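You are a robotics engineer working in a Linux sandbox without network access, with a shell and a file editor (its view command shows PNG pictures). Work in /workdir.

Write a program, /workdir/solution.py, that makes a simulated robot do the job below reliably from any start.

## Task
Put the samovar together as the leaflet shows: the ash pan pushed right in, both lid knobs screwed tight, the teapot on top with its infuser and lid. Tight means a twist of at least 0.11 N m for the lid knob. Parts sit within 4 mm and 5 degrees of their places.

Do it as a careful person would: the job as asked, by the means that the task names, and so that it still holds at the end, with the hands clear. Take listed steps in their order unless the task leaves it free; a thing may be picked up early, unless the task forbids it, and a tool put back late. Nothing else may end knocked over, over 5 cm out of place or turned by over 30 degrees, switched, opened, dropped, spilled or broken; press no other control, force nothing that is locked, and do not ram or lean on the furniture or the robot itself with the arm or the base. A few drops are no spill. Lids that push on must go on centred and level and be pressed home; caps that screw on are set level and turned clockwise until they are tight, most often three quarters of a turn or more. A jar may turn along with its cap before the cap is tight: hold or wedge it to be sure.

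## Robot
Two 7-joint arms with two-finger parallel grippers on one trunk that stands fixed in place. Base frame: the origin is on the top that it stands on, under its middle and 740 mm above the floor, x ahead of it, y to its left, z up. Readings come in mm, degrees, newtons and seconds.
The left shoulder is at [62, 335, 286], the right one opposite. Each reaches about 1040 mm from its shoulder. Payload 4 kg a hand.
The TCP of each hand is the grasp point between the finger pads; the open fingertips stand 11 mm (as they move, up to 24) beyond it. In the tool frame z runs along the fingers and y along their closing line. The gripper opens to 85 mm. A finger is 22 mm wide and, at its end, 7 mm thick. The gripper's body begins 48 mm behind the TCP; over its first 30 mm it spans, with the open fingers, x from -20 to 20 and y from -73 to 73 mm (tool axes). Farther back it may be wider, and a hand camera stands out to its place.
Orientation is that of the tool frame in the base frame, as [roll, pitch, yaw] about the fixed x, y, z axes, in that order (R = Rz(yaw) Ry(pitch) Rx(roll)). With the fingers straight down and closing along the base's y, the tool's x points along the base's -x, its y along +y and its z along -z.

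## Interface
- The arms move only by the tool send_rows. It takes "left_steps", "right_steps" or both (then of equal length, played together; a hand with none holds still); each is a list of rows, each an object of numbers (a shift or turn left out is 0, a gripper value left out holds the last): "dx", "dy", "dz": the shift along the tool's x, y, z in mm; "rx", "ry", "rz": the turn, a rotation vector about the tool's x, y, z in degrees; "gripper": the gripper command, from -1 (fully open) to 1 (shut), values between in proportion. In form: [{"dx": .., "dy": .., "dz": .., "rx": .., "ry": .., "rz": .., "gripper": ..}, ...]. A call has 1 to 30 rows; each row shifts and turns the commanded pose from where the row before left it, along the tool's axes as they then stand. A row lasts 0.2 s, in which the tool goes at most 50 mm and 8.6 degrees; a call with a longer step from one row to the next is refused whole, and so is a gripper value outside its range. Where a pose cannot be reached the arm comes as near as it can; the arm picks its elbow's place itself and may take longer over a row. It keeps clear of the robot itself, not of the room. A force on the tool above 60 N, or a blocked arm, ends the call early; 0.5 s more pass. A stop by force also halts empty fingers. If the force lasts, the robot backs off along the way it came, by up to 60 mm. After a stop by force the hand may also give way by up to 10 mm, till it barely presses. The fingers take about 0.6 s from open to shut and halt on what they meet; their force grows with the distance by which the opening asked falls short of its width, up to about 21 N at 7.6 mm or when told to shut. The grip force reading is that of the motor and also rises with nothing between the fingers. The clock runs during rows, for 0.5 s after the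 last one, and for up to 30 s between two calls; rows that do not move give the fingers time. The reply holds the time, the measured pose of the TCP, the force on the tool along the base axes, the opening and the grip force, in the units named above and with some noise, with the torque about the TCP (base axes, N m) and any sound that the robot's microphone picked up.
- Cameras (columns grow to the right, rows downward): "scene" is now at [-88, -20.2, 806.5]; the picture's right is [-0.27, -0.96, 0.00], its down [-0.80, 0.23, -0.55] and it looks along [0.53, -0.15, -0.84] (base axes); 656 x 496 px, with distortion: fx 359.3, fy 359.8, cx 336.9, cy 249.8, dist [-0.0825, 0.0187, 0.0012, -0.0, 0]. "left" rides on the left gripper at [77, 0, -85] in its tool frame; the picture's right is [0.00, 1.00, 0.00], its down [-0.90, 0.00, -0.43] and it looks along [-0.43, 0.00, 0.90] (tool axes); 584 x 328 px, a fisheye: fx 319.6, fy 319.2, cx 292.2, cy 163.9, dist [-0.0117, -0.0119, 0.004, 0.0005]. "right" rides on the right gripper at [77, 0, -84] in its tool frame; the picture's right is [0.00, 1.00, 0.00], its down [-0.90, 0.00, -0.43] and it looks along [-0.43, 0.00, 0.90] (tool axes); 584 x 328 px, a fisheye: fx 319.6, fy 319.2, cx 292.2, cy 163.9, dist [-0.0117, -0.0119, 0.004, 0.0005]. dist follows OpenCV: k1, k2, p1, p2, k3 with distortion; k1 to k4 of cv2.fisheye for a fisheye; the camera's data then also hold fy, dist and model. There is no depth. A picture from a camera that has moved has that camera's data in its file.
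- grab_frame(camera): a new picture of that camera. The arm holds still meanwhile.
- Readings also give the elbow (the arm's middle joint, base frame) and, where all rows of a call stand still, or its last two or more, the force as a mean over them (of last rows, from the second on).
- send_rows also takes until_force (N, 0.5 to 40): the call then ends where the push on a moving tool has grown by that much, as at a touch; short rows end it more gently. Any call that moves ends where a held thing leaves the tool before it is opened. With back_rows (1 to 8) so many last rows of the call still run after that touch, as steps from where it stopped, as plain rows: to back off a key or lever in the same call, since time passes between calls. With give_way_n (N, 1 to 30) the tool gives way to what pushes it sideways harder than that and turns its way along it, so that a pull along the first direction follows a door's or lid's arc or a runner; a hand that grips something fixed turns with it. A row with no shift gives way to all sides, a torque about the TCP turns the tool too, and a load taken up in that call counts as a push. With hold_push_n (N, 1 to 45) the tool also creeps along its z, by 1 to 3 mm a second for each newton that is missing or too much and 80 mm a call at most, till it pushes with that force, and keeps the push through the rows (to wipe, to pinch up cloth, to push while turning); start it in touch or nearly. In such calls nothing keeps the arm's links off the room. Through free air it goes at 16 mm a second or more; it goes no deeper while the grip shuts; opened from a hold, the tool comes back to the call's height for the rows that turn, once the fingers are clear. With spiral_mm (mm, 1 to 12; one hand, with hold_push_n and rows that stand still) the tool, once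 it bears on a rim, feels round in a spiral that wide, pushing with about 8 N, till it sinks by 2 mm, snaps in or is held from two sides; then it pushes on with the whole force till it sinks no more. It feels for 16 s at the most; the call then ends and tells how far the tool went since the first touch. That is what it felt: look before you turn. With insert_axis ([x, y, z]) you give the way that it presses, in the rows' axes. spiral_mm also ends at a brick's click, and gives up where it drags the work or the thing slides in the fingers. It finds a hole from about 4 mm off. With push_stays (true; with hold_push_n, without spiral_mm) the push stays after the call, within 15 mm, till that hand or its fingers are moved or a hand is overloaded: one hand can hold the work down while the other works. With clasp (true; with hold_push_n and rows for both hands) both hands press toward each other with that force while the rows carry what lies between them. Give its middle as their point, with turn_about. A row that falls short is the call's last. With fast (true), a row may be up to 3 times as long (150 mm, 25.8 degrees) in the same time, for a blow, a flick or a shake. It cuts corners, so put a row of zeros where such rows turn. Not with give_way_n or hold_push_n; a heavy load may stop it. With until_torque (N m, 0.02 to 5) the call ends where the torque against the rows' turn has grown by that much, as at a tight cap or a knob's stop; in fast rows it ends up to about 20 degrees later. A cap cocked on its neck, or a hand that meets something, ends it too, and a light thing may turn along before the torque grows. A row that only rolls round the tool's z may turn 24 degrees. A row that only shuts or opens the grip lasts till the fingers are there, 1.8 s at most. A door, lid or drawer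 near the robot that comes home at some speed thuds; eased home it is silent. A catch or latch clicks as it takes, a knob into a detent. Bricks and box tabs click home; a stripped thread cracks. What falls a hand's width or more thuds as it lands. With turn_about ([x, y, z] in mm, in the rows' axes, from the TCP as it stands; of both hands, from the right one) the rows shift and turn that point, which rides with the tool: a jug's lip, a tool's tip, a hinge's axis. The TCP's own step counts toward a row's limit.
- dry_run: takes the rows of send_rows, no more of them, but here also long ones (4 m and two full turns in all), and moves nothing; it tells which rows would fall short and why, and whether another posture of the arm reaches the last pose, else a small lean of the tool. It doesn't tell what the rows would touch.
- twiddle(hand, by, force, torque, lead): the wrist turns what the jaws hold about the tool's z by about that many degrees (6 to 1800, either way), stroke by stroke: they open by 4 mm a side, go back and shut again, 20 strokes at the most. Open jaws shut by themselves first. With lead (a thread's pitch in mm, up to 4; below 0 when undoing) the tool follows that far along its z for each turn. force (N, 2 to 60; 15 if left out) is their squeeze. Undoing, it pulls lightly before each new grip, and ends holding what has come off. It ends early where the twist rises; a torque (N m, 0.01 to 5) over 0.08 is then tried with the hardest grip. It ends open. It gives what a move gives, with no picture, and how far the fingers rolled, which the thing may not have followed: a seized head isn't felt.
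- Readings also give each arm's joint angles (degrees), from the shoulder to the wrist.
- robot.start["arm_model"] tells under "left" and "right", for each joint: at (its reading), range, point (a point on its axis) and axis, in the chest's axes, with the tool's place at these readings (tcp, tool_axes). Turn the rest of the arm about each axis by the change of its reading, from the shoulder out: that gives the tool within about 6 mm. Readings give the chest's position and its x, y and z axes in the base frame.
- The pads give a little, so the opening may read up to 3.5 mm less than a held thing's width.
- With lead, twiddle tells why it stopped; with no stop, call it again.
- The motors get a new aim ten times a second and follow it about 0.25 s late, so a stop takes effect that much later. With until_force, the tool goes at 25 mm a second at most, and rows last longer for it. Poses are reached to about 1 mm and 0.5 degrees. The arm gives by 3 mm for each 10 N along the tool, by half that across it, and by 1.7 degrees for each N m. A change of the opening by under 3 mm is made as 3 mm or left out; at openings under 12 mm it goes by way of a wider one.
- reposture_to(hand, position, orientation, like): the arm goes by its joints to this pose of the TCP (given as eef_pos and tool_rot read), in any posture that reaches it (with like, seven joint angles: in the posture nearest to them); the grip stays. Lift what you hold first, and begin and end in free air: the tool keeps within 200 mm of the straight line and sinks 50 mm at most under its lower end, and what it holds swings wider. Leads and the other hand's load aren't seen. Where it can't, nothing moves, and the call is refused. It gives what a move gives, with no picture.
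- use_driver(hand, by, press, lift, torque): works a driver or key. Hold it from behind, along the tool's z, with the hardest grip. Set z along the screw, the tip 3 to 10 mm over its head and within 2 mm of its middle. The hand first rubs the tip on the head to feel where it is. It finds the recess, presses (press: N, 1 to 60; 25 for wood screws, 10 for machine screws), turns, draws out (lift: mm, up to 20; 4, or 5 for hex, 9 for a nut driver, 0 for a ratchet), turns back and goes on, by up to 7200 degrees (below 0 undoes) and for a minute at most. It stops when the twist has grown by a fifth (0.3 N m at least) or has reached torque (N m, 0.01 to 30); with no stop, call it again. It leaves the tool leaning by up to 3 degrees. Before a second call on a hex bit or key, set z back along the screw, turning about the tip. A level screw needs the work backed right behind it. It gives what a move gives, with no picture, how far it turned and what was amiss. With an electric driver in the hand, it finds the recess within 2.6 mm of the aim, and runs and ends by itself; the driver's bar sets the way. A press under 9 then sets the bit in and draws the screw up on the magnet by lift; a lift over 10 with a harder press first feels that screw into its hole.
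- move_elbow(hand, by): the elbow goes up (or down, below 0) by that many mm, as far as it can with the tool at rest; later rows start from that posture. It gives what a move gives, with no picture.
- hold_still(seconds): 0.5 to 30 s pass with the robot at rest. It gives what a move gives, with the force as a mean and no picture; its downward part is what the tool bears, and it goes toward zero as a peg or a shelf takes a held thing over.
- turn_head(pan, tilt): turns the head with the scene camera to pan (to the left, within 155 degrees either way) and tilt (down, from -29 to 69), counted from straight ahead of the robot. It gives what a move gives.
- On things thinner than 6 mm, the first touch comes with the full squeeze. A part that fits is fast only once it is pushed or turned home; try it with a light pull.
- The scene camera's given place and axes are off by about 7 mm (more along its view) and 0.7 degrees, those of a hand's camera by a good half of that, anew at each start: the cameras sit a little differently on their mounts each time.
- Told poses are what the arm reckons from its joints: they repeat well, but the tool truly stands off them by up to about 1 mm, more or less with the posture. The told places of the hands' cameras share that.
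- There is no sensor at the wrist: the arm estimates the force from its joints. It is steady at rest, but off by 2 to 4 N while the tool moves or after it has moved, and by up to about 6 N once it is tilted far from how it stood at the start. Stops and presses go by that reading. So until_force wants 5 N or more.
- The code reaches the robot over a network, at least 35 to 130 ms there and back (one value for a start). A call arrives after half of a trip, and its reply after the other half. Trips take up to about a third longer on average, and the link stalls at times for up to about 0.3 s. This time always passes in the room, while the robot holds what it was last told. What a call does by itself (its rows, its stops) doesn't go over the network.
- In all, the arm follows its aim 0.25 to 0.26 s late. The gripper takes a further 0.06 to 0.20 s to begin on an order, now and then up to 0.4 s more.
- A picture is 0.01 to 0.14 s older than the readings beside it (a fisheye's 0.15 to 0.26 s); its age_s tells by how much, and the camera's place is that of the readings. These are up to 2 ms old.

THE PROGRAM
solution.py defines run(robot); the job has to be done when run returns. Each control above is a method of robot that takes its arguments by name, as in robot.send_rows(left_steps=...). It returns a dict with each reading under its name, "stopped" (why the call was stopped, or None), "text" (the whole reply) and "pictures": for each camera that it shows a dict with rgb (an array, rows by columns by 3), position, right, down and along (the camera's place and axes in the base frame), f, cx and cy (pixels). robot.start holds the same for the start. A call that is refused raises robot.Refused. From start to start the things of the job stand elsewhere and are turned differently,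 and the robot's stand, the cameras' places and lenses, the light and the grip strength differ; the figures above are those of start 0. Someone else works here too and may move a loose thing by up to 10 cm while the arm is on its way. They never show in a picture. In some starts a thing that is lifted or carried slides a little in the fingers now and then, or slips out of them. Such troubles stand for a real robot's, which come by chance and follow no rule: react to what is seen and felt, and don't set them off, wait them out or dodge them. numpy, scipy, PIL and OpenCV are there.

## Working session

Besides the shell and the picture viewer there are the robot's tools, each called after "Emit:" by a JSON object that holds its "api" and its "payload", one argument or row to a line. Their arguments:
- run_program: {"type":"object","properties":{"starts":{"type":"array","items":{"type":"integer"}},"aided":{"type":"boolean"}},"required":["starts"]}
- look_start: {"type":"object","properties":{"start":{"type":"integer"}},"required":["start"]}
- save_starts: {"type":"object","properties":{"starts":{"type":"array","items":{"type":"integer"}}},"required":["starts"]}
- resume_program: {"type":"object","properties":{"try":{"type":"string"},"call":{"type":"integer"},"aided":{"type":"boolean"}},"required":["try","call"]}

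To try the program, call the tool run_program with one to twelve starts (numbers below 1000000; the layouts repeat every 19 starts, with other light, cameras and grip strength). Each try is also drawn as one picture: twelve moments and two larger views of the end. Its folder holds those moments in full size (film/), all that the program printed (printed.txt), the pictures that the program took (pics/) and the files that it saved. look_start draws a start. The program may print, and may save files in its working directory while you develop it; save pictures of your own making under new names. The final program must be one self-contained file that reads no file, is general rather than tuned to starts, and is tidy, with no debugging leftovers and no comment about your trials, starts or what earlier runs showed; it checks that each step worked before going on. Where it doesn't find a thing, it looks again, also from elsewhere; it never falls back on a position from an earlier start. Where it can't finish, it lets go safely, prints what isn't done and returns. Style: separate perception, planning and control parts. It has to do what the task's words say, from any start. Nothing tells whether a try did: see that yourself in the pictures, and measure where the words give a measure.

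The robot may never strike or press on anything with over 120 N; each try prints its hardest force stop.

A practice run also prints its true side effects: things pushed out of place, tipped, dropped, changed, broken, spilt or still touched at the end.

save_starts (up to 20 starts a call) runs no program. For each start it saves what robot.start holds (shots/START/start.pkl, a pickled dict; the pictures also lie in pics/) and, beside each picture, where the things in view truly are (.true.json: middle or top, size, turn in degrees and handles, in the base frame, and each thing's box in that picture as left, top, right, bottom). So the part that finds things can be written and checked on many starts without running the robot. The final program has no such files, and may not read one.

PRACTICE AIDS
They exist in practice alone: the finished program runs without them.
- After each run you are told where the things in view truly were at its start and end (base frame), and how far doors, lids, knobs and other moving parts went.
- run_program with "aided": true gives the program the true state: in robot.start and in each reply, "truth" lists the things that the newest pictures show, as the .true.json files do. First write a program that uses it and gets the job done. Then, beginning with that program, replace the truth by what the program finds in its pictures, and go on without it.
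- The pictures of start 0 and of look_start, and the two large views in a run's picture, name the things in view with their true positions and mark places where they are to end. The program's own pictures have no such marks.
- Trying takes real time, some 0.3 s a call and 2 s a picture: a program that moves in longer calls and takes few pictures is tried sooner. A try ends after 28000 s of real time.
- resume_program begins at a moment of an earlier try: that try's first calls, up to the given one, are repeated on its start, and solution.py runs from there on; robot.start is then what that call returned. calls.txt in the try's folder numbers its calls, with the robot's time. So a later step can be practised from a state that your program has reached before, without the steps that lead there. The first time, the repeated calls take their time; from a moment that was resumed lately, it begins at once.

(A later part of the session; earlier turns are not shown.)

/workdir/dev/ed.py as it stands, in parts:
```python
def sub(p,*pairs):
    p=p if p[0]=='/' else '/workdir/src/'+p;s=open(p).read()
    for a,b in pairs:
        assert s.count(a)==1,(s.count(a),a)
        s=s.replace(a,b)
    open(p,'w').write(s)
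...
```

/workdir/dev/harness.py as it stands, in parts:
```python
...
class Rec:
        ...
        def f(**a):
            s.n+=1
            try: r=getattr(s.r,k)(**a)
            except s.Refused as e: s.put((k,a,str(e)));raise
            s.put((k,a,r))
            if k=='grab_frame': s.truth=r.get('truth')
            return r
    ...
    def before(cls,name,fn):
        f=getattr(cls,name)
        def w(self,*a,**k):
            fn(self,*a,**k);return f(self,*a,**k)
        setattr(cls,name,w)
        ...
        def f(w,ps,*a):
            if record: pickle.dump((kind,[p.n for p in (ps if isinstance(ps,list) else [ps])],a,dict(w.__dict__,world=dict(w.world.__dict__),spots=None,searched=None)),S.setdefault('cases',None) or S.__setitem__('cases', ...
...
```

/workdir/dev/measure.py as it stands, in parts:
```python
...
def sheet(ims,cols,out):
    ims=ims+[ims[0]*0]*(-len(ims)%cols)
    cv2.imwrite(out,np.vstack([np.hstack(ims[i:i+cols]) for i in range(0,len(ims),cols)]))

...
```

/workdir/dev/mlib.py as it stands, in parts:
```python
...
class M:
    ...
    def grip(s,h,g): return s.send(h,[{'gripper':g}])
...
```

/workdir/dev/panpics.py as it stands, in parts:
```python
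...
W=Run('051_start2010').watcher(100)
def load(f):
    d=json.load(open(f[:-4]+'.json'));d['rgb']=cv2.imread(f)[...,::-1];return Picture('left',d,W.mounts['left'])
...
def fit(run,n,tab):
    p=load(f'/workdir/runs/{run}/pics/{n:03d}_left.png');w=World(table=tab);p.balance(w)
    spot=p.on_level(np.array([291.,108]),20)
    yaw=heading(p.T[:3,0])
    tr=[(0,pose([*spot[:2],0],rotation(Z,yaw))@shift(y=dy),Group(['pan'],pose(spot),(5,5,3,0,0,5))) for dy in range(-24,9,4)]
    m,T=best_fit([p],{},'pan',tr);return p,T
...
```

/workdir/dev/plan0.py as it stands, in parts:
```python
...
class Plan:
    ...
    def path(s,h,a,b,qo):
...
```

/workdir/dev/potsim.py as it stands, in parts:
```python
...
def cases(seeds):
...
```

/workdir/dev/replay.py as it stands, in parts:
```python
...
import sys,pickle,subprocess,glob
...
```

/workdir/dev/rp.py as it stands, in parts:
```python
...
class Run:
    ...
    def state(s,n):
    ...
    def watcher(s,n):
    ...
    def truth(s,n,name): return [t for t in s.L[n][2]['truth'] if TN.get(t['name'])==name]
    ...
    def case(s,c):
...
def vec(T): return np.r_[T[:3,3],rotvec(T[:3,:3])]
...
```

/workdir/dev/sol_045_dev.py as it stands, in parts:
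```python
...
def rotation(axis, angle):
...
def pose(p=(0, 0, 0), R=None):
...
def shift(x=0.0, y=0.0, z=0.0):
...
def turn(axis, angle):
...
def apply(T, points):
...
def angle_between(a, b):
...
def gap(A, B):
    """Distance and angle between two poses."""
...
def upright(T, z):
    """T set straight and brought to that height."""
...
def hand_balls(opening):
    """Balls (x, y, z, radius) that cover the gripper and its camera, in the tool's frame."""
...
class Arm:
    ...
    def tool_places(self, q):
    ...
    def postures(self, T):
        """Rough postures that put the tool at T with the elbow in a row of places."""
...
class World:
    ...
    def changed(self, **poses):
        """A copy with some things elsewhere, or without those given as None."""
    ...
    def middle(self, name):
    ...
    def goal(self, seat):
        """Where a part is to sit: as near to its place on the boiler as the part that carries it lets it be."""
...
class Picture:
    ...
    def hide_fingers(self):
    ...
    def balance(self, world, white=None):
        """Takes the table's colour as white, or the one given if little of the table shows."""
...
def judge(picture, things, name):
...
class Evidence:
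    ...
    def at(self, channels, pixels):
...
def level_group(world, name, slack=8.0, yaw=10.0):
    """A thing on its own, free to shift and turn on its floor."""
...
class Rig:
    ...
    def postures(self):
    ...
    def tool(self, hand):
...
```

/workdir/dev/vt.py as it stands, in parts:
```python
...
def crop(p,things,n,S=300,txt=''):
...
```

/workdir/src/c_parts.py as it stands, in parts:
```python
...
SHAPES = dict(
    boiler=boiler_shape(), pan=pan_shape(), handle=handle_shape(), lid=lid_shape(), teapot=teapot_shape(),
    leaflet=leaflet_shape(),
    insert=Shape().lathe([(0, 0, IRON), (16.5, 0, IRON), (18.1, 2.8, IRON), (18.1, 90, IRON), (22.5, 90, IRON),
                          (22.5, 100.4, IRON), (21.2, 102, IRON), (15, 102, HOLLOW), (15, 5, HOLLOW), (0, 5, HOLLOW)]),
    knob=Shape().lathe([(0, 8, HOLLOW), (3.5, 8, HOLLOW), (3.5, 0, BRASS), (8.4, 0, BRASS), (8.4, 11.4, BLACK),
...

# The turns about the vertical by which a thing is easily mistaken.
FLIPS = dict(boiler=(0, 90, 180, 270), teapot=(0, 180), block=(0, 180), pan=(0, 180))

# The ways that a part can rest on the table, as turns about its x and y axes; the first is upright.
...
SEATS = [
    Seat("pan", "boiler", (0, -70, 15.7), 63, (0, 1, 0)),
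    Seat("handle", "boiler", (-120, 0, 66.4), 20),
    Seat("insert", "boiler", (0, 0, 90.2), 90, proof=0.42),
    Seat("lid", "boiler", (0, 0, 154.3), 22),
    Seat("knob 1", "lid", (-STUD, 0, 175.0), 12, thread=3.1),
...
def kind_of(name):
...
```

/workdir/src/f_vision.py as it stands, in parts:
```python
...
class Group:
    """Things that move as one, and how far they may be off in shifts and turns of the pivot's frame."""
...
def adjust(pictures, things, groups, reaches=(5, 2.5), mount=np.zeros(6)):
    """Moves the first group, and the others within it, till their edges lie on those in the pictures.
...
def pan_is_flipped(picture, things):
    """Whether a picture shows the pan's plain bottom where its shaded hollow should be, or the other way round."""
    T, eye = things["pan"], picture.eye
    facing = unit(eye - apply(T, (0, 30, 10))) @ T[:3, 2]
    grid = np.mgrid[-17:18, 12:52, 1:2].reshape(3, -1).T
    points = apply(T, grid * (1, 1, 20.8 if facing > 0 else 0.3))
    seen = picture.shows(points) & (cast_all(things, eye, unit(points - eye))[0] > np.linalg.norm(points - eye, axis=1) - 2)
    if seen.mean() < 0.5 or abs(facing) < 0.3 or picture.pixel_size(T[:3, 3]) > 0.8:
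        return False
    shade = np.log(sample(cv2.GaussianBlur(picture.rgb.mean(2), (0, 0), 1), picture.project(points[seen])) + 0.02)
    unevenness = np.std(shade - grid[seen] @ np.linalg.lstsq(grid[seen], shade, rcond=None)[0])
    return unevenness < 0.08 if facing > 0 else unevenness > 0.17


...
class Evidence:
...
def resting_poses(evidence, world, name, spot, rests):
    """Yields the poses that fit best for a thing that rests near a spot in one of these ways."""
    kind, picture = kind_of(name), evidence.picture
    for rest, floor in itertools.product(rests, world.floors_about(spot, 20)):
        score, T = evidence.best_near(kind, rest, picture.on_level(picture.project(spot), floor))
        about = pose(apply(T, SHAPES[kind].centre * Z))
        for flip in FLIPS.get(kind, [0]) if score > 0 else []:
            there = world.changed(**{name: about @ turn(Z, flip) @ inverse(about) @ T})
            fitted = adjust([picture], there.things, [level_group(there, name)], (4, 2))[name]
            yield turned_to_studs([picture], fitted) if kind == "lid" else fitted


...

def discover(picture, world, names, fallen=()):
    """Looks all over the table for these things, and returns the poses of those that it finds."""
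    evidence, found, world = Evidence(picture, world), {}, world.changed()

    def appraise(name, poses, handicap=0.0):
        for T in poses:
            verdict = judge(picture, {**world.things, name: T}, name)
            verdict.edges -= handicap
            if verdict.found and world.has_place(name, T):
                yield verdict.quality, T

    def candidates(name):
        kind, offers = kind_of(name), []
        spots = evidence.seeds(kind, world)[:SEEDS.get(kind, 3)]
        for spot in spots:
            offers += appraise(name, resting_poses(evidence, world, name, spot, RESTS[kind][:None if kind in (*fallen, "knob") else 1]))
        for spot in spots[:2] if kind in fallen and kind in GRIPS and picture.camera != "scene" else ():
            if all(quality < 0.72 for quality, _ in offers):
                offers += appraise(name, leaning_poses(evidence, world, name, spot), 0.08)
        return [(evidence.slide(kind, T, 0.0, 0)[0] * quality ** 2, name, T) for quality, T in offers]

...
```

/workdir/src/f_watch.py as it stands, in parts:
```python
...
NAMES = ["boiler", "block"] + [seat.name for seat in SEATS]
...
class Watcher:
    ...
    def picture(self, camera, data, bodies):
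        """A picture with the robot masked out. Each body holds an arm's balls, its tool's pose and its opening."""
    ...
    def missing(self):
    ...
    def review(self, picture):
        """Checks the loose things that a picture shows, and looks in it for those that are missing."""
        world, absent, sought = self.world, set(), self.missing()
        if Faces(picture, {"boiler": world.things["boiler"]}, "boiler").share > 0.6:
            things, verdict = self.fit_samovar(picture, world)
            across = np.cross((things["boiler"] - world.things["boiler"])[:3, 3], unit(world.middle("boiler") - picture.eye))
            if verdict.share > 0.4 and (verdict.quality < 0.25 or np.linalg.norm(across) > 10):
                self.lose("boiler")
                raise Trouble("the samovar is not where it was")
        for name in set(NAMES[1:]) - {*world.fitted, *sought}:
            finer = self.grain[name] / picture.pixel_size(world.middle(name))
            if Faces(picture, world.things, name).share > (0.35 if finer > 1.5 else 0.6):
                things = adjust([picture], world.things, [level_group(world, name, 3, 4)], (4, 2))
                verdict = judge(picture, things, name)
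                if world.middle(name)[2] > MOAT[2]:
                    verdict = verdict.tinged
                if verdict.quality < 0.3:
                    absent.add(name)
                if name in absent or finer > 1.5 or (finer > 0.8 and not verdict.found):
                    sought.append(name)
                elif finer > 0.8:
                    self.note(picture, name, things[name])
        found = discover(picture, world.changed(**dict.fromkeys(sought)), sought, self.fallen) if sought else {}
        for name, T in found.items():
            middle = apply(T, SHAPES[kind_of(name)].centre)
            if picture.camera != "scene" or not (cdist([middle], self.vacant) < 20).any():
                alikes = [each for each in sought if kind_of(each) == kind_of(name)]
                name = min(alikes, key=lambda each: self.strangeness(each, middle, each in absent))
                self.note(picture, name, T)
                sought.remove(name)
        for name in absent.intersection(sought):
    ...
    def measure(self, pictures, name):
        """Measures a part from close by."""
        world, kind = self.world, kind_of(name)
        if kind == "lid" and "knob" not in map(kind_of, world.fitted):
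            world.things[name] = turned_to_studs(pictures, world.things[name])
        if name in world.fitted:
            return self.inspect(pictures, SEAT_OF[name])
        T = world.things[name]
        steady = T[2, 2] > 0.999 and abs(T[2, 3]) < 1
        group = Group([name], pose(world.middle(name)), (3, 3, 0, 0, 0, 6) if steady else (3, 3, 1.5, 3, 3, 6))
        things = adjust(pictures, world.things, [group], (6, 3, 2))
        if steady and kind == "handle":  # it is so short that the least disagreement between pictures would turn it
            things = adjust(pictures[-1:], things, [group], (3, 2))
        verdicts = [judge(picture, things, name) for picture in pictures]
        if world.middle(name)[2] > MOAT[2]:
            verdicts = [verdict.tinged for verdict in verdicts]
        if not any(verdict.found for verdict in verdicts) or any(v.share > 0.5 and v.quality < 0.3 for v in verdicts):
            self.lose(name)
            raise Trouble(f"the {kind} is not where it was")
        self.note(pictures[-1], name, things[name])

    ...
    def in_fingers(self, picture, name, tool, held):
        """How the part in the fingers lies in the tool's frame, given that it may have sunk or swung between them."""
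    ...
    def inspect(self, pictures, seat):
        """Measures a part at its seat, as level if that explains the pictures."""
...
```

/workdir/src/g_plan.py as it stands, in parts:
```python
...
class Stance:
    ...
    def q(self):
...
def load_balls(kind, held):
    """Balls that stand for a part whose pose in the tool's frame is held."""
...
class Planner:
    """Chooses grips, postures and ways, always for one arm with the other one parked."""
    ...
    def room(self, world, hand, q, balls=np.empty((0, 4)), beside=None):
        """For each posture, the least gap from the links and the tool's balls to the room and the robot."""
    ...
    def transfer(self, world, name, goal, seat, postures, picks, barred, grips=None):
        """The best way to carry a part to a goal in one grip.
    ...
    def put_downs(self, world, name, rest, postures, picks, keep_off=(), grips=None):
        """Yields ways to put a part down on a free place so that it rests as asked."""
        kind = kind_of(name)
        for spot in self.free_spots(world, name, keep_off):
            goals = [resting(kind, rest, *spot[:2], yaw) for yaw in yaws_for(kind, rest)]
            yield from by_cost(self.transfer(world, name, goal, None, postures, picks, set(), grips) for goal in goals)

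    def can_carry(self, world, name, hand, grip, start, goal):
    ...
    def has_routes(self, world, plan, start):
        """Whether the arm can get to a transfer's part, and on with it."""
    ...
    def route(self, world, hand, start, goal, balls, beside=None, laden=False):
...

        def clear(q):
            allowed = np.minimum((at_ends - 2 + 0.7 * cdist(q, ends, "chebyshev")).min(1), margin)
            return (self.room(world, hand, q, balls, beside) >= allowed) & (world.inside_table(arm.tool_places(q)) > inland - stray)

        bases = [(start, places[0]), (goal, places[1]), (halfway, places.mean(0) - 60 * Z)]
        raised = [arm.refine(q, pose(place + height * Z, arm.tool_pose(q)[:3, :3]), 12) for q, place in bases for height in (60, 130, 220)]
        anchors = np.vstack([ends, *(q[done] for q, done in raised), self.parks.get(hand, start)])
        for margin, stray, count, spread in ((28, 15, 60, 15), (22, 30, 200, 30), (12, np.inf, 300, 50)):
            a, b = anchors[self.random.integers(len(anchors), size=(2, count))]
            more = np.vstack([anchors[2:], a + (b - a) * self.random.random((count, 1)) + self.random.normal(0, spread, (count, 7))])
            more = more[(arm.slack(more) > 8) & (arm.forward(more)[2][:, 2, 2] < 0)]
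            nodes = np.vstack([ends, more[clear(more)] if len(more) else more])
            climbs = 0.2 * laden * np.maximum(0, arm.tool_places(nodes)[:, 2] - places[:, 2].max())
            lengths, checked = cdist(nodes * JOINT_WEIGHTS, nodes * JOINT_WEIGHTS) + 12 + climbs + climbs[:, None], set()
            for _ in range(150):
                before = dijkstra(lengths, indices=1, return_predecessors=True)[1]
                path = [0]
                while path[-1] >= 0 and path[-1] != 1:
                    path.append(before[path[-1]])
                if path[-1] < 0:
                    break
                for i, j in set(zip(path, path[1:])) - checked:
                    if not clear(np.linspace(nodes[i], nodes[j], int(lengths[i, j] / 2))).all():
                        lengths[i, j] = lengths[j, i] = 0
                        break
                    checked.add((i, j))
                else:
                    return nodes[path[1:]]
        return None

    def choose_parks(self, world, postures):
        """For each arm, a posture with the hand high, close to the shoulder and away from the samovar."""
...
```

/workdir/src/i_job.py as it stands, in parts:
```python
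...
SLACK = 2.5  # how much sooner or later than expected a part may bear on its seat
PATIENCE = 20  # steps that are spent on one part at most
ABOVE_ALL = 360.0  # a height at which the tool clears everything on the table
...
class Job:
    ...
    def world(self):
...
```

```bash
cd /workdir && cat > /tmp/a.py <<'EOF'
from panpics import *
R=Run('051_start2010');w=R.watcher(100);p0=R.pic(96,w);C=inverse(p0.told)@p0.tool
c=[c for c in R.cases('in_fingers')][0];held=c[2][2];print(c[1],vec(held))
def pic(n,op):
    p=load(f'/workdir/runs/050_start2010/pics/{n:03d}_left.png');p.tool=p.told@C;p.opening=op;p.hide_fingers();p.balance(w.world,w.whites['left']);return p
ims=[]
for a,b,c in (132,137,139),(154,160,162),(184,189,191),(215,220,222):
    p=pic(a,14);w.world.things['pan']=p.tool@held;p=pic(a,14)
    h=w.in_fingers(p,'pan',p.tool,held);print(a,vec(inverse(held)@h),judge(p,{'pan':p.tool@h},'pan').quality,judge(p,{'pan':p.tool@held},'pan').quality)
    ims.append(crop(p,{'pan':p.tool@h},'pan',300,str(a)))
    ps=[pic(b,28),pic(c,28)];T=upright(ps[0].tool@shift(z=28)@h,0.);w.world.things['pan']=T
    ims.append(crop(ps[0],{'pan':T},'pan',300,str(b)))
    try: w.measure(ps,'pan');print('   ok',vec(inverse(T)@w.world.things['pan']))
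    except Trouble as e: print(e)
sheet(ims,4)
EOF
dev/py /tmp/a.py
```

```text
[96] [  19.12    0.     31.23 -127.18 -127.18    0.22]
132 [ 0.19  0.    0.26  0.   -0.    0.  ] 0.70776135536768 0.6630570481267586
   ok [0.31 0.24 0.   0.   0.   0.11]
154 [ 0.15 -0.    0.84 -0.   -0.    0.  ] 0.6180103248916623 0.5630743322545955
the pan is not where it was
184 [ 0.19  0.   -0.18  0.    0.    0.  ] 0.713097834213762 0.6606143650051395
the pan is not where it was
215 [ 0.4  -0.    0.32  0.   -0.   -0.  ] 0.6920354553957153 0.5385020308082299
   ok [ 0.28  0.08  0.    0.    0.   -0.1 ]
```

View /tmp/m.png

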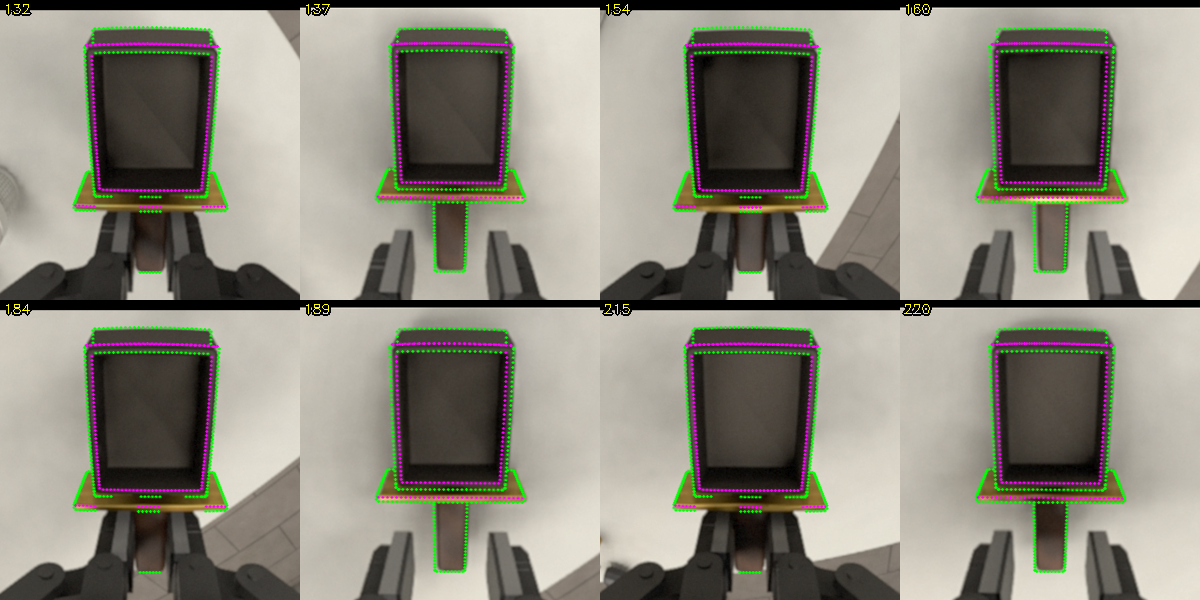

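```bash
cd /workdir && cat >> /tmp/a.py <<'EOF'
for b,c in (137,139),(160,162),(189,191):
    ps=[pic(b,28),pic(c,28)];T=upright(ps[0].tool@shift(z=28)@held,0.)
    print(vec(inverse(ps[0].tool)@ps[1].tool))
    g=Group(['pan'],pose(T[:3,3]),(3,3,0,0,0,6))
    for pp in ps[:1],ps[1:],ps:
        th=adjust(pp,{'pan':T},[g],(6,3,2));print(b,len(pp),vec(inverse(T)@th['pan']),[np.round(astuple(judge(p,th,'pan'))[:3],2) for p in ps])
EOF
dev/py /tmp/a.py | tail -12; sed -n 1,148p src/f_vision.py
```

```text
[ -0.55  -0.55 -47.39  -0.01   0.01   0.  ]
137 1 [0.58 0.24 0.   0.   0.   0.12] [array([1.  , 0.75, 0.97]), array([1.  , 0.74, 0.99])]
137 1 [ 0.3   0.25 -0.   -0.    0.    0.11] [array([1.  , 0.7 , 0.97]), array([1.  , 0.78, 0.99])]
137 2 [ 0.5   0.23  0.    0.   -0.    0.11] [array([1.  , 0.75, 0.97]), array([1.  , 0.76, 0.99])]
[  0.95   0.14 -46.8    0.02   0.     0.01]
160 1 [ 1.43 -0.11  0.    0.    0.    0.19] [array([1.  , 0.75, 0.97]), array([1.  , 0.26, 0.94])]
160 1 [ 0.23  1.13 -0.   -0.    0.    0.26] [array([1.  , 0.18, 0.96]), array([1.  , 0.73, 0.97])]
160 2 [ 1.37 -0.12  0.    0.    0.    0.13] [array([1.  , 0.75, 0.97]), array([1.  , 0.27, 0.94])]
[ -0.39  -0.28 -46.34   0.06   0.04   0.02]
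189 1 [ 1.01  0.14  0.    0.   -0.    0.12] [array([1.  , 0.76, 0.97]), array([1.  , 0.29, 0.96])]
189 1 [-0.24  1.29 -0.   -0.   -0.    0.13] [array([1.  , 0.18, 0.96]), array([1.  , 0.73, 0.98])]
189 2 [ 0.97  0.16  0.    0.   -0.    0.06] [array([1.  , 0.76, 0.97]), array([1.  , 0.3 , 0.96])]
from e_camera import *  # DEV


class Faces:
    """Samples of one thing's surface that a picture should show, and the share of the thing that they are."""

    def __init__(self, picture, things, name):
        shape, T = SHAPES[kind_of(name)], things[name]
        corners = picture.project(apply(T, shape.skin))
        low, high = corners.min(0) - 2, corners.max(0) + 2
        self.step = max(1.0, np.sqrt(np.prod(high - low) / 1000))
        pixels = np.mgrid[low[0]:high[0]:self.step, low[1]:high[1]:self.step].reshape(2, -1).T
        rays = picture.rays(pixels)
        depth, material, _ = shape.cast(apply(inverse(T), picture.eye), rays @ T[:3, :3])
        hit = np.flatnonzero(np.isfinite(depth))
        others = {each: pose for each, pose in things.items() if each != name}
        seen = hit[(cast_all(others, picture.eye, rays[hit])[0] > depth[hit] - 2) & picture.shows_at(pixels[hit], depth[hit])]
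        self.points, self.pixels = picture.eye + rays[seen] * depth[seen, None], pixels[seen]
        self.material, self.share = material[seen], len(seen) / max(len(hit), 1)
        self.area = len(seen) * self.step ** 2


class Edges:
    """Samples of one thing's edges that a picture should show."""

    def __init__(self, picture, things, name, spacing=None):
        shape, T, eye = SHAPES[kind_of(name)], things[name], picture.eye
        size = picture.pixel_size(apply(T, shape.centre))
        points, tangents = shape.edges(apply(inverse(T), eye), size * (spacing or np.clip(shape.radius / size / 20, 1.5, 4)))
        points, tangents = apply(T, points), tangents @ T[:3, :3].T
        sides = np.cross(unit(points - eye), tangents)
        keep = picture.shows(points) & (np.linalg.norm(sides, axis=1) > 0.3)
        points, tangents, sides = points[keep], tangents[keep], unit(sides[keep])
        rays = unit(np.vstack([unit(points - eye) + way * sides for way in (-3e-4, 3e-4)]))
        depth, material, normal, _ = (np.array(np.split(each, 2)) for each in cast_all(things, eye, rays))
        depth = depth - np.linalg.norm(points - eye, axis=1)
        sharp = (np.abs(depth[0] - depth[1]) > 3) | (material[0] != material[1])
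        keep = (depth.max(0) > -1.5) & (np.abs(depth.min(0)) < 5) & (sharp | (np.sum(normal[0] * normal[1], 1) < 0.7))
        self.materials, self.worth = material[:, keep], np.where(sharp, CONTRAST[material[0], material[1]], 0.15)[keep]
        self.lay(picture, points[keep], tangents[keep])

    def lay(self, picture, points, tangents):
        """Finds where the samples lie in the picture and how they run there."""
        self.picture, self.points, self.pixels = picture, points, picture.project(points)
        sides = unit(np.cross(points - picture.eye, tangents))
        self.along = unit(picture.project(points + 0.01 * tangents) - self.pixels)
        across = (picture.project(points + 0.01 * sides) - self.pixels) / 0.01
        across -= self.along * np.sum(across * self.along, 1, keepdims=True)
        self.across, self.slopes = unit(across), sides * np.linalg.norm(across, axis=1, keepdims=True)
        self.direction = np.round(np.arctan2(across[:, 1], across[:, 0]) * 6 / np.pi).astype(int) % 6

    def matches(self, reach):
        """Where steps in colour lie across each sample, in pixels, and how much each looks like that edge."""
        picture, s = self.picture, np.arange(-reach - 1.5, reach + 1.51, 0.5)
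        line = self.pixels[:, None] + self.across[:, None] * s[:, None]
        lines = np.array([sample(picture.light, line + k * self.along[:, None]) for k in (-1, 0, 1)])
        light = lines.mean(0)
        step = np.linalg.norm(light[:, 2:] - light[:, :-2], axis=2)
        slant = np.linalg.norm(lines[2] - lines[0], axis=2)[:, 3:-3] / 2
        before, peak, after = step[:, 1:-3], step[:, 2:-2], step[:, 3:-1]
        strength = (peak - slant) / (light[:, 3:-3].mean(2) + 0.005) ** 0.55
        shown = picture.shows_at(line[:, 3:-3], np.linalg.norm(self.points - picture.eye, axis=1)[:, None])
        strength *= (peak >= before) & (peak > after) & shown
        tint = sample(picture.tints, line)
        colours = suits(tint[:, :-6], self.materials[0, :, None]) + suits(tint[:, 6:], self.materials[1, :, None])
        offsets = s[3:-3] + np.clip(0.25 * (before - after) / np.minimum(before - 2 * peak + after, -1e-9), -0.3, 0.3)
        return offsets, np.clip((strength - 0.03) / 0.2, 0, 2) ** 0.7 * (0.3 + 0.35 * colours)

    def rates(self, pivot):
        """How many pixels the samples move for each shift and turn of the pivot's frame."""
        turning = np.radians(np.cross(self.points - pivot[:3, 3], self.slopes))
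        return np.hstack([self.slopes @ pivot[:3, :3], turning @ pivot[:3, :3]])


class PadEdges(Edges):
    """Samples of the edges of the finger pads, as the hand's own camera sees them."""

    def __init__(self, picture):
        lines = PAD_LINES + (0, picture.opening / 2, finger_tip(picture.opening))
        lines = apply(picture.tool, np.vstack([lines, lines * (1, -1, 1)]))
        points, tangents = along_lines(lines, 1.0)
        self.materials, self.worth = np.full((2, len(points)), ANY), np.ones(len(points))
        self.lay(picture.unmasked(), points, tangents)


@dataclass
class Group:
    """Things that move as one, and how far they may be off in shifts and turns of the pivot's frame."""
    names: list
    pivot: np.ndarray
    freedom: tuple
    focus: float = np.inf  # edges farther than this from the pivot count little


def screw(x):
    return pose(x[:3], Rotation.from_rotvec(x[3:], degrees=True).as_matrix())


def adjust(pictures, things, groups, reaches=(5, 2.5), mount=np.zeros(6)):
    """Moves the first group, and the others within it, till their edges lie on those in the pictures.

    Given a freedom, the camera's mount moves too.
    """
    spread, start, whole = np.concatenate([*(group.freedom for group in groups), mount]) + 1e-4, things, groups[0]
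    x, mounted = np.zeros(len(spread)), [picture.T for picture in pictures]
    for reach in reaches:
        rows = []
        for picture, name in itertools.product(pictures, whole.names):
            edges = Edges(picture, things, name)
            J = np.hstack([*(edges.rates(group.pivot) * (name in group.names) for group in groups), -edges.rates(picture.T)])
            found, strength = edges.matches(reach)
            near = np.exp(-np.sum((edges.points - whole.pivot[:3, 3]) ** 2, 1) / whole.focus ** 2)
            rows.append((J, found + (J @ x)[:, None], strength, edges.worth * (0.05 + near)))
        for picture in (picture for picture in pictures if mount.any() and picture.tool is not None):
            edges = PadEdges(picture)
            J = np.hstack([np.zeros((len(edges.points), len(x) - 6)), -edges.rates(picture.T)])
            found, strength = edges.matches(min(reach, 3))
            found, strength = (np.pad(each, ((0, 0), (0, rows[0][1].shape[1] - strength.shape[1]))) for each in
                               np.broadcast_arrays(found, strength))
            rows.append((J, found + (J @ x)[:, None], strength, edges.worth))
        J, offsets, strengths, worth = map(np.concatenate, zip(*rows))
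        for width in np.geomspace(reach * 0.7, 0.6, 10):
            odds = strengths * np.exp(-0.5 * ((offsets - (J @ x)[:, None]) / width) ** 2)
            odds *= (worth / (odds.sum(1) + 0.15))[:, None]
            x = np.linalg.solve(J.T @ (J * odds.sum(1)[:, None]) + np.diag(spread ** -2.0), J.T @ np.sum(odds * offsets, 1))
        things = dict(start)
        for group, motion in reversed(list(zip(groups, x.reshape(-1, 6)))):
            things.update({name: group.pivot @ screw(motion) @ inverse(group.pivot) @ things[name] for name in group.names})
        for picture, T in zip(pictures, mounted):
            picture.T = T @ screw(x[-6:])
    return things


@dataclass
class Verdict:
    """How much of a thing is in view, and how well its edges and colours agree with the picture."""
    share: float
    edges: float
    colours: float
    area: float = 1e-3  # in pixels

    @property
    def quality(self):
        return self.edges * self.colours

    @property
    def tinged(self):
        """The verdict on a part that lies on the samovar, and so mirrors its copper."""
```

```bash
cd /workdir && cat src/h_control.py; sed -n 333,352p src/i_job.py; grep -n "def goal" -A22 src/d_body.py
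```

```text
from g_plan import *  # DEV
from f_watch import *  # DEV

# ======================================================================================
# Control
# ======================================================================================


class Rig:
    """The robot's controls, with poses as matrices."""

    def __init__(self, robot):
        self.robot, self.reading = robot, robot.start
        chest = pose(self.reading["chest position"], np.array(self.reading["chest axes"]).T)
        self.arms = {hand: Arm(self.reading["arm_model"][hand], chest) for hand in HANDS}
        self.aims = {hand: self.tool(hand) for hand in HANDS}  # the commanded poses, from which rows go on

    def call(self, control, **arguments):
        """Runs a control and returns why it stopped early, if it did."""
        try:
            self.reading = getattr(self.robot, control)(**arguments)
        except self.robot.Refused as refusal:
            raise Trouble(f"{control} was refused: {refusal}") from refusal
        return self.reading["stopped"]

    def move(self, hand, aim, control, arguments):
        stopped = self.call(control, **arguments)
        distance, angle = gap(aim, self.tool(hand))
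        if not stopped and ("out of reach" in self.reading["text"] or control == "reposture_to" and (distance > 6 or angle > 4)):
            stopped = "the arm fell short"
            self.arms[hand].shun(self.posture(hand))
        self.aims[hand] = self.tool(hand) if stopped else aim
        return stopped

    def posture(self, hand):
        return np.array(self.reading[f"{hand}_joint angles"], float)

    def postures(self):
        return {hand: self.posture(hand) for hand in HANDS}

    def tool(self, hand):
        R = Rotation.from_euler("xyz", self.reading[f"{hand}_tool_rot"], degrees=True).as_matrix()
        return pose(self.reading[f"{hand}_eef_pos"], R)

    def opening(self, hand):
        return self.reading[f"{hand}_opening"]

    def force(self, hand):
        return np.array(self.reading[f"{hand}_contact_force"], float)

    def bodies(self):
        return {hand: (arm.balls(self.posture(hand), self.opening(hand)), self.tool(hand), self.opening(hand))
                for hand, arm in self.arms.items()}

    def open_to(self, hand, opening):
        self.call("send_rows", **{f"{hand}_steps": [{"gripper": float(np.clip(1 - opening / 42.5, -1, 1))}]})

    def line(self, hand, target, step=25.0, **options):
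        """Moves the tool straight to a pose, by about that many mm a row."""
        start = self.aims[hand]
        distance, angle = gap(start, target)
        count = int(np.clip(np.ceil(max(distance / step, angle / 5)), 1, 30))
        poses = [between(start, target, i / count) for i in range(count + 1)]
        moves = [inverse(a) @ b for a, b in zip(poses, poses[1:])]
        rows = [dict(zip(("dx", "dy", "dz", "rx", "ry", "rz"), map(float, [*m[:3, 3], *rotvec(m[:3, :3])]))) for m in moves]
        return self.move(hand, target, "send_rows", {f"{hand}_steps": rows, **options})

    def feel(self, hand, target, step=5.0, force=8.0, near=0.0):
        """Moves towards a pose till the tool bears on something. Unless that is near the pose, it tries once more."""
        last = None
        for _ in range(4):
            stopped, here = self.line(hand, target, step, until_force=force), self.tool(hand)
            if not stopped or gap(here, target)[0] < near or (last is not None and gap(last, here)[0] < 1.5):
                break
            last = here
        return stopped

    def roll_to(self, hand, angle):
        """Turns the last joint alone to that angle."""
        return self.swing_to(hand, np.append(self.posture(hand)[:6], angle))

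    def swing_to(self, hand, q):
        """Goes to a posture by the joints."""
        T = self.arms[hand].tool_pose(q)
        angles = Rotation.from_matrix(T[:3, :3]).as_euler("xyz", degrees=True)
        return self.move(hand, T, "reposture_to", dict(hand=hand, position=T[:3, 3].tolist(), orientation=angles.tolist(), like=q.tolist()))

    def twiddle(self, hand, **options):
        stopped = self.call("twiddle", hand=hand, **options)
        self.aims[hand] = self.tool(hand)
        return stopped

    def frame(self, camera):
        return self.robot.grab_frame(camera=camera)["pictures"][camera]

    def aim_at(self, seat):
        """Looks at the part in the fingers and at its seat; returns the tool's pose that seats it."""
        mouth = seat.place - np.multiply(seat.way, seat.depth * (seat.way[2] < 0))
        self.watch_samovar(self.hand, apply(self.world.things["boiler"], mouth))
        return self.tool_for(self.world.goal(seat))

    def insert(self, seat, T):
        """Feels the part into its seat. Where it bears too soon, it has either slid in the fingers or met the seat's rim."""
        rig, hand = self.rig, self.hand
        stages = [(seat.depth + 3, 4)] + [(seat.depth - 6, 1.5), (4, 4.5)] * (seat.depth > 15) + [(seat.thread - 6, 1.5)]
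        guided = np.clip(seat.depth - seat.thread - 4, SLACK, 11)  # from this height on it can only sink into place
        for dx, dy in POKES:
            any(rig.feel(hand, moved(T, (dx, dy, height)), step, 6, seat.thread + SLACK - height) for height, step in stages)
            if abs(rig.tool(hand)[2, 3] - T[2, 3] - seat.thread) > SLACK:
                self.check_load(self.look())
                T = self.tool_for(self.world.goal(seat))
            short = rig.tool(hand)[2, 3] - T[2, 3] - seat.thread
            if -SLACK < short < guided:
                return
151:    def goal(self, seat):
152-        """Where a part is to sit: as near to its place on the boiler as the part that carries it lets it be."""
153-        boiler = self.things["boiler"]
154-        carrier = nearest_alike(seat.on, self.things[seat.on], boiler @ PLACES[seat.on])
155-        off = (apply(carrier @ inverse(PLACES[seat.on]), seat.place) - apply(boiler, seat.place)) * (1, 1, 0)
156-        return moved(boiler @ pose(seat.place), unit(off) * max(0.0, np.linalg.norm(off) - seat.play))
157-
158-    def offset(self, seat):
159-        """How a part lies in the frame of its goal."""
160-        goal = self.goal(seat)
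161-        return inverse(goal) @ nearest_alike(kind_of(seat.name), self.things[seat.name], goal)
162-
163-    def is_fast(self, seat):
164-        """Whether a part sticks in its slot or on its thread, so that it can't be lifted."""
165-        if kind_of(seat.name) not in ("pan", "knob") or seat.on not in self.samovar():
166-            return False
167-        offset = self.offset(seat)
168-        aside, out = np.linalg.norm(np.cross(offset[:3, 3], seat.way)), -offset[:3, 3] @ seat.way
169-        return seat.name in self.threaded or (aside < 6 and out < seat.depth - 5 and gap(offset, np.eye(4))[1] < 15)
170-
171-    def turn_lid_with(self, seat):
172-        """Turns the lid and its knobs to where this knob was seen."""
173-        lid = self.things["lid"]
```

```bash
cd /workdir && cat > dev/pairs.py <<'EOF'
from rp import *
import os
out=[]
for d in sorted(glob.glob('/workdir/runs/045_*')+glob.glob('/workdir/runs/051_*')):
    if not os.path.exists(d+'/cases.pkl'): continue
    R=Run(os.path.basename(d));row={0:[],1:[]}
    for c in R.cases('measure'):
        if len(c[1])!=2 or c[1][1]-c[1][0]>3: continue
        w,ps,a=R.case(c);name=a[0]
        if name not in('pan','lid','ring','infuser','teapot','potlid','insert'): continue
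        try: w.measure(ps,name)
        except Trouble: continue
        M=[apply(adjust([p],w.world.things,[level_group(w.world,name,3,2)],(5,3,2))[name],SHAPES[name].centre) for p in ps]
        out_=(inverse(ps[0].tool)@ps[1].tool)[2,3]<0
        told=gap(inverse(ps[0].tool)@ps[0].told,inverse(ps[1].tool)@ps[1].told)[0]
        row[int(out_)].append('%.1f(%.1f)'%(np.linalg.norm(M[0]-M[1]),told))
        age=R.L[c[1][1]][2]['pictures'][ps[1].camera]['age_s']
    print(os.path.basename(d),age,'in',*row[0],'| out',*row[1],flush=True)
EOF
timeout 560 dev/py dev/pairs.py
```

```text
045_start1013 0.177 in 0.7(0.5) 0.5(0.1) 0.5(0.4) 0.4(0.6) 0.9(0.2) 0.3(0.5) 0.5(0.5) 0.3(0.3) | out 0.5(0.1) 0.5(0.4) 0.9(0.4) 0.1(0.4) 0.3(0.2) 1.0(0.4) 0.5(0.4) 0.2(0.2)
045_start1029 0.199 in 0.9(0.5) 0.9(0.3) 2.0(1.1) 0.7(0.5) 0.7(0.4) 0.5(0.6) 0.4(0.4) 0.1(0.4) | out 0.6(0.8) 0.8(0.2) 0.6(0.5) 0.6(0.8) 0.7(0.2) 0.3(0.2) 0.2(0.4) 0.4(0.4)
045_start1030 0.224 in 0.8(0.3) 0.5(0.2) 0.1(0.2) 0.1(0.2) 0.4(0.4) 0.2(0.3) 0.3(0.2) 0.1(0.9) | out 0.9(0.3) 0.7(0.5) 0.8(0.3) 0.3(0.4) 0.5(0.5) 0.5(0.3) 0.3(0.6) 0.2(0.3)
045_start1036 0.224 in 0.5(0.5) 0.8(1.1) 0.8(0.6) 0.3(0.2) 0.5(0.8) 0.6(0.3) 0.8(0.7) | out 0.5(0.2) 0.7(0.3) 0.7(0.6) 0.8(0.3) 0.3(0.1) 0.2(0.3) 0.5(0.4)
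045_start1042 0.216 in 0.9(0.3) 0.3(0.3) 0.1(0.7) 0.2(0.6) 0.7(0.3) 0.3(0.6) 0.6(0.6) | out 0.7(0.6) 0.4(0.5) 1.0(0.5) 0.2(0.5) 0.1(0.4) 0.3(0.3) 0.8(0.5)
045_start1044 0.172 in 0.2(0.4) 0.7(0.3) 1.0(0.2) 0.3(0.5) 0.3(0.2) 0.1(0.4) 0.5(0.4) 0.6(0.6) | out 1.3(0.4) 0.9(0.1) 0.3(0.4) 0.2(0.4) 0.4(0.5) 0.1(0.5) 1.0(0.6) 0.5(0.5)
045_start1050 0.208 in 0.2(0.3) 0.6(0.2) 0.3(0.4) 0.3(0.3) 0.5(0.7) 0.8(0.3) 0.5(0.6) 0.1(0.6) | out 0.4(0.7) 0.3(0.6) 0.4(0.6) 0.2(0.3) 0.3(0.5) 0.3(0.3) 0.5(0.6) 0.3(0.2)
045_start1057 0.207 in 0.7(0.3) 0.6(0.1) 0.5(0.4) 0.5(0.4) 0.6(0.5) 0.4(0.4) 0.9(0.5) 1.1(0.7) 0.7(0.5) | out 0.4(0.4) 0.2(0.5) 0.1(0.3) 0.5(0.3) 0.4(0.3) 0.4(0.6) 0.3(0.5) 0.8(0.4)
045_start1067 0.238 in 0.7(0.2) 1.3(0.5) 1.0(0.2) 1.2(0.3) 0.4(0.5) 0.6(0.4) 1.4(0.2) 0.4(0.6) | out 0.3(0.2) 1.2(0.6) 0.4(0.3) 1.0(0.5) 0.3(0.9)
045_start1068 0.183 in 0.5(0.7) 0.3(0.2) 0.5(0.4) 0.3(0.7) 0.3(0.8) 0.5(0.6) 0.2(0.5) 0.3(0.6) 0.8(0.6) | out 0.6(0.3) 1.0(0.9) 0.6(1.0) 0.3(0.7) 0.1(0.1) 0.3(0.4) 0.4(0.3) 0.4(0.4)
045_start1074 0.233 in 0.9(0.5) 0.8(0.7) 0.2(0.3) 0.4(0.8) 0.3(0.7) 0.2(0.2) 0.9(0.5) 0.1(0.7) | out 1.8(0.6) 0.7(0.2) 0.3(0.1) 0.5(0.4) 0.4(0.4) 0.5(0.3) 0.4(0.8)
045_start242 0.225 in 0.4(0.4) 0.3(0.4) 0.6(0.7) 0.7(0.2) 0.9(0.2) 0.2(0.5) 0.2(0.5) 0.5(0.3) 0.1(0.2) 0.7(0.4) | out 0.5(0.4) 1.2(0.5) 0.7(0.3) 0.4(0.7) 0.9(0.8) 0.6(0.1) 0.4(0.3) 0.3(0.5)
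051_start2002 0.228 in 0.3(0.4) 0.4(0.4) | out 0.5(0.1) 0.5(0.8)
051_start2003 0.233 in 0.3(0.5) 0.3(0.3) | out 0.3(0.4) 0.6(0.4)
051_start2010 0.202 in 0.7(0.1) 2.1(0.2) | out 0.3(0.2) 0.7(0.3)
051_start2011 0.176 in 0.7(0.4) 1.0(0.8) | out 0.5(0.6)
```

```bash
cd /workdir && cat > /tmp/b.py <<'EOF'
from panpics import *
R=Run('051_start2010');st=R.state(103);w=R.watcher(103);print([type(x) for x in st])
P=Planner(R.rig.arms);P.choose_parks(w.world,R.at(103).postures());q=R.at(103).postures()
print(vec(w.world.things['boiler']),vec(w.world.things['pan']))
for n in (121,139,162,191,222,245):
    p,T=fit('050_start2010',n,W.world.table);T=upright(T,0.)
    for dy in (0,1,-1):
        world=w.world.changed(pan=T,boiler=w.world.things['boiler']@turn(Z,dy));t0=time.time()
        d=P.transfer(world,'pan',world.goal(SEATS[0]),SEATS[0],q,{},set())
        print(n,vec(T)[[0,1,5]].round(),dy,d and (d.hand,d.grip.lean,round(d.cost),round(d.pick.cost),round(d.place.cost),P.has_routes(world,d,q[d.hand])),'%.0fs'%(time.time()-t0),flush=True)
EOF
timeout 560 dev/py /tmp/b.py
```

```text
[<class 'dict'>, <class 'dict'>, <class 'str'>, <class 'set'>]
[320.04 214.11  -0.     0.     0.   -19.87] [614.56 150.03  -0.     0.    -0.   -89.99]
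121 [480. 101. -85.] 0 ('right', -15, 107, 16, 33, True) 2s
121 [480. 101. -85.] 1 ('right', -15, 107, 16, 33, True) 2s
121 [480. 101. -85.] -1 ('right', -15, 107, 16, 33, True) 2s
139 [615. 149. -90.] 0 ('right', -30, 93, 14, 40, True) 4s
139 [615. 149. -90.] 1 ('right', -30, 93, 14, 40, True) 3s
139 [615. 149. -90.] -1 ('right', -30, 94, 14, 40, False) 5s
162 [620. 141. -30.] 0 ('right', -30, 97, 19, 38, False) 5s
162 [620. 141. -30.] 1 ('right', -30, 97, 19, 37, False) 7s
162 [620. 141. -30.] -1 ('right', -30, 97, 19, 38, True) 6s
191 [625. 140.   0.] 0 ('right', -30, 96, 15, 41, True) 4s
191 [625. 140.   0.] 1 ('right', -30, 96, 15, 41, True) 5s
191 [625. 140.   0.] -1 ('right', -30, 97, 15, 41, True) 2s
222 [505.  91.  30.] 0 ('right', -30, 94, 14, 40, True) 3s
222 [505.  91.  30.] 1 ('right', -30, 94, 14, 39, True) 4s
222 [505.  91.  30.] -1 ('right', -30, 94, 14, 40, False) 6s
245 [506.  91.  30.] 0 ('right', -30, 94, 14, 40, True) 4s
245 [506.  91.  30.] 1 ('right', -30, 94, 14, 39, True) 4s
245 [506.  91.  30.] -1 ('right', -30, 94, 14, 40, False) 6s
```

```bash
cd /workdir && cat > /tmp/b.py <<'EOF'
from rp import *
import g_plan,inspect,textwrap
R=Run('051_start2010');w=R.watcher(103)
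P=Planner(R.rig.arms);P.choose_parks(w.world,R.at(103).postures());q=R.at(103).postures()
world=w.world.changed(pan=pose((620,141,0),rotation(Z,-30)))
d=P.transfer(world,'pan',world.goal(SEATS[0]),SEATS[0],q,{},set())
print(d.pick.path[-1],d.place.q,d.grip.blind,d.grip.cost)
balls=np.vstack([hand_balls(d.grip.width),load_balls('pan',inverse(d.grip.T))]);W=world.changed(pan=None)
print(P.room(W,d.hand,np.linspace(d.pick.path[-1],d.place.q,20),balls).round())
print(P.arms[d.hand].tool_places(np.linspace(d.pick.path[-1],d.place.q,8)).round())
src=textwrap.dedent(inspect.getsource(Planner.route)).replace("            if path[-1] < 0:\n","            if path[-1] < 0 or _==149:\n                print('  fail',margin,_,len(nodes))\n").replace("return nodes[path[1:]]","print('ok',margin,_,len(nodes),len(path));return nodes[path[1:]]")
exec(src,g_plan.__dict__);Planner.route=g_plan.route
for i in range(6):
    t0=time.time();P.can_carry(world,'pan',d.hand,d.grip,d.pick.path[-1],d.place.q);print('%.1f'%(time.time()-t0))
EOF
timeout 560 dev/py /tmp/b.py
```

```text
[  43.14   49.6    17.43   79.84  -50.84   33.57 -115.88] [  88.94   28.74   41.5   136.72 -111.17   27.46  -59.57] True 34.0
[40. 40. 38. 31. 33. 39. 40. 29. 18. 10.  6. -2. -2. -1. -2. -2. -2.  1. -2.  8.]
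[[606. 118.  99.]
 [546. 134.  98.]
 [490. 140.  99.]
 [437. 139. 100.]
 [388. 129. 103.]
 [343. 111. 104.]
 [301.  86. 105.]
 [262.  54. 105.]]
ok 28 35 32 4
0.5
  fail 28 38 31
  fail 22 38 39
  fail 12 98 64
3.3
  fail 28 25 25
  fail 22 66 36
  fail 12 90 59
3.3
  fail 28 27 27
ok 22 11 50 3
0.6
  fail 28 26 25
  fail 22 50 40
  fail 12 59 53
2.3
  fail 28 38 34
ok 22 44 46 4
1.2
```

```bash
cd /workdir && cat > /tmp/b.py <<'EOF'
from rp import *
import g_plan,inspect,textwrap
R=Run('051_start2010');w=R.watcher(103)
P=Planner(R.rig.arms);P.choose_parks(w.world,R.at(103).postures());q=R.at(103).postures()
cs=[]
for x,y,a in (620,141,-30),(615,149,-90),(505,91,30):
    world=w.world.changed(pan=pose((x,y,0),rotation(Z,a)))
    cs.append((world,P.transfer(world,'pan',world.goal(SEATS[0]),SEATS[0],q,{},set())))
src0=textwrap.dedent(inspect.getsource(Planner.route))
A="self.random.normal(0, spread, (count, 7))"
V=dict(old=src0,scale=src0.replace(A,"self.random.normal(0, spread * self.random.random((count, 1)), (count, 7))"),
 more=src0.replace("(12, np.inf, 300, 50)","(12, 30, 400, 15), (12, np.inf, 300, 50)"),
 both=src0.replace("(12, np.inf, 300, 50)","(16, 30, 400, 12), (12, np.inf, 600, 40)"))
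for k,src in V.items():
    exec(src,g_plan.__dict__);Planner.route=g_plan.route;t0=time.time()
    print(k,[sum(P.can_carry(world,'pan',d.hand,d.grip,d.pick.path[-1],d.place.q) for i in range(15)) for world,d in cs],'%.0f'%(time.time()-t0),flush=True)
EOF
timeout 560 dev/py /tmp/b.py
```

```text
old [9, 5, 9] 102
scale [13, 9, 15] 120
more [14, 10, 14] 105
both [13, 14, 14] 113
```

```bash
cd /workdir && cat > /tmp/e.py <<'EOF'
from ed import *
sub('g_plan.py',("(12, np.inf, 300, 50)","(16, 30, 400, 12), (12, np.inf, 600, 40)"))
sub('c_parts.py',('''# The turns about the vertical by which a thing is easily mistaken.
FLIPS = dict(boiler=(0, 90, 180, 270), teapot=(0, 180), block=(0, 180), pan=(0, 180))
''','''# The turns about the vertical through its body by which a thing is easily mistaken.
FLIPS = dict(boiler=(0, 90, 180, 270), teapot=(0, 180), block=(0, 180), pan=(0, 180))
PAN_BODY = 0, 30, 10
'''))
sub('f_vision.py',('apply(T, (0, 30, 10))','apply(T, PAN_BODY)'),
('about = pose(apply(T, SHAPES[kind].centre * Z))','about = pose(apply(T, PAN_BODY if kind == "pan" else SHAPES[kind].centre * Z))'),
('''def discover(picture, world, names, fallen=()):
    """Looks all over the table for these things, and returns the poses of those that it finds."""''',
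'''def discover(picture, world, names, fallen=(), guesses=()):
    """Looks all over the table for these things, and returns the poses of those that it finds. A guess is a kind and a pose."""'''),
('''            verdict.edges -= handicap
''','''            verdict.edges -= handicap + 0.04 * (picture.camera == "scene" and T[2, 2] < -0.9)
'''),
('''        kind, offers = kind_of(name), []
        spots =''','''        kind = kind_of(name)
        offers = list(appraise(name, (T for each, T in guesses if each == kind), 0.02))
        spots ='''))
sub('f_watch.py',('world, absent, sought = self.world, set(), self.missing()','world, absent, sought, guesses = self.world, set(), self.missing(), []'),
('''                    sought.append(name)
''','''                    sought.append(name)
                    guesses.append((kind_of(name), things[name]))
'''),('sought, self.fallen) if','sought, self.fallen, guesses) if'),
('''        verdicts = [judge(picture, things, name) for picture in pictures]
        if world.middle''','''        verdicts = [judge(picture, adjust([picture], things, [level_group(world, name, 1, 0)], (4, 2)), name) for picture in pictures]
        if world.middle'''))
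sub('i_job.py',('PATIENCE = 20','PATIENCE = 24'))
EOF
cp -r src /tmp/src_old; dev/py /tmp/e.py; dev/py /tmp/a.py | head -8
cat > dev/revtest.py <<'EOF'
# replays recorded review cases, and lists those that leave a thing wrong
import sys
from rp import *
import os
bad=n=0
for d in sorted(sum((glob.glob('/workdir/runs/%s*'%p) for p in sys.argv[1:]),[])):
    if not os.path.exists(d+'/cases.pkl'): continue
    R=Run(os.path.basename(d))
    for c in R.cases('review'):
        w,ps,a=R.case(c);before=dict(w.world.things)
        if ps[0].camera=='scene' and not w.lost: continue
        try: w.review(ps[0])
        except Trouble: continue
        for name,T in w.world.things.items():
            if name not in NAMES or before.get(name) is T: continue
            ts=R.truth(c[1][0],kind_of(name))
            if not ts: continue
            t=min(ts,key=lambda t:np.linalg.norm(t['centre']-w.world.middle(name)));e=np.linalg.norm(t['centre']-w.world.middle(name));n+=1
            tl=angle_between(T[:3,2],Z)
            if e>12 or (abs(tl-t.get('tilt',0))>25 and name!='ring'): bad+=1;print(os.path.basename(d),c[1],ps[0].camera,name,'%.0f'%e,'%.0f/%.0f'%(tl,t.get('tilt',0)),'%.1f'%w.grain[name],flush=True)
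print(bad,n)
EOF
(timeout 570 dev/py dev/revtest.py 051 045_start101 045_start102 045_start103 > /tmp/r1.txt 2>&1 &  timeout 570 dev/py dev/revtest.py 035 > /tmp/r2.txt 2>&1; wait); cat /tmp/r1.txt /tmp/r2.txt
```

```text
[96] [  19.12    0.     31.23 -127.18 -127.18    0.22]
132 [ 0.19  0.    0.26  0.   -0.    0.  ] 0.70776135536768 0.6630570481267586
   ok [0.31 0.24 0.   0.   0.   0.11]
154 [ 0.15 -0.    0.84 -0.   -0.    0.  ] 0.6180103248916623 0.5630743322545955
   ok [ 1.22 -0.12  0.    0.    0.    0.13]
184 [ 0.19  0.   -0.18  0.    0.    0.  ] 0.713097834213762 0.6606143650051395
   ok [ 0.78  0.16  0.    0.   -0.    0.06]
215 [ 0.4  -0.    0.32  0.   -0.   -0.  ] 0.6920354553957153 0.5385020308082299
045_start1029 [7] left handle 20 0/0 1.6
045_start1029 [19] right handle 21 0/0 1.7
045_start1030 [31] left knob 2 38 90/90 1.1
051_start2011 [53] scene pan 18 90/0 2.7
4 363
035_start231 [27] right handle 21 0/0 1.7
035_start233 [160] right pan 753 173/90 2.8
2 316
```

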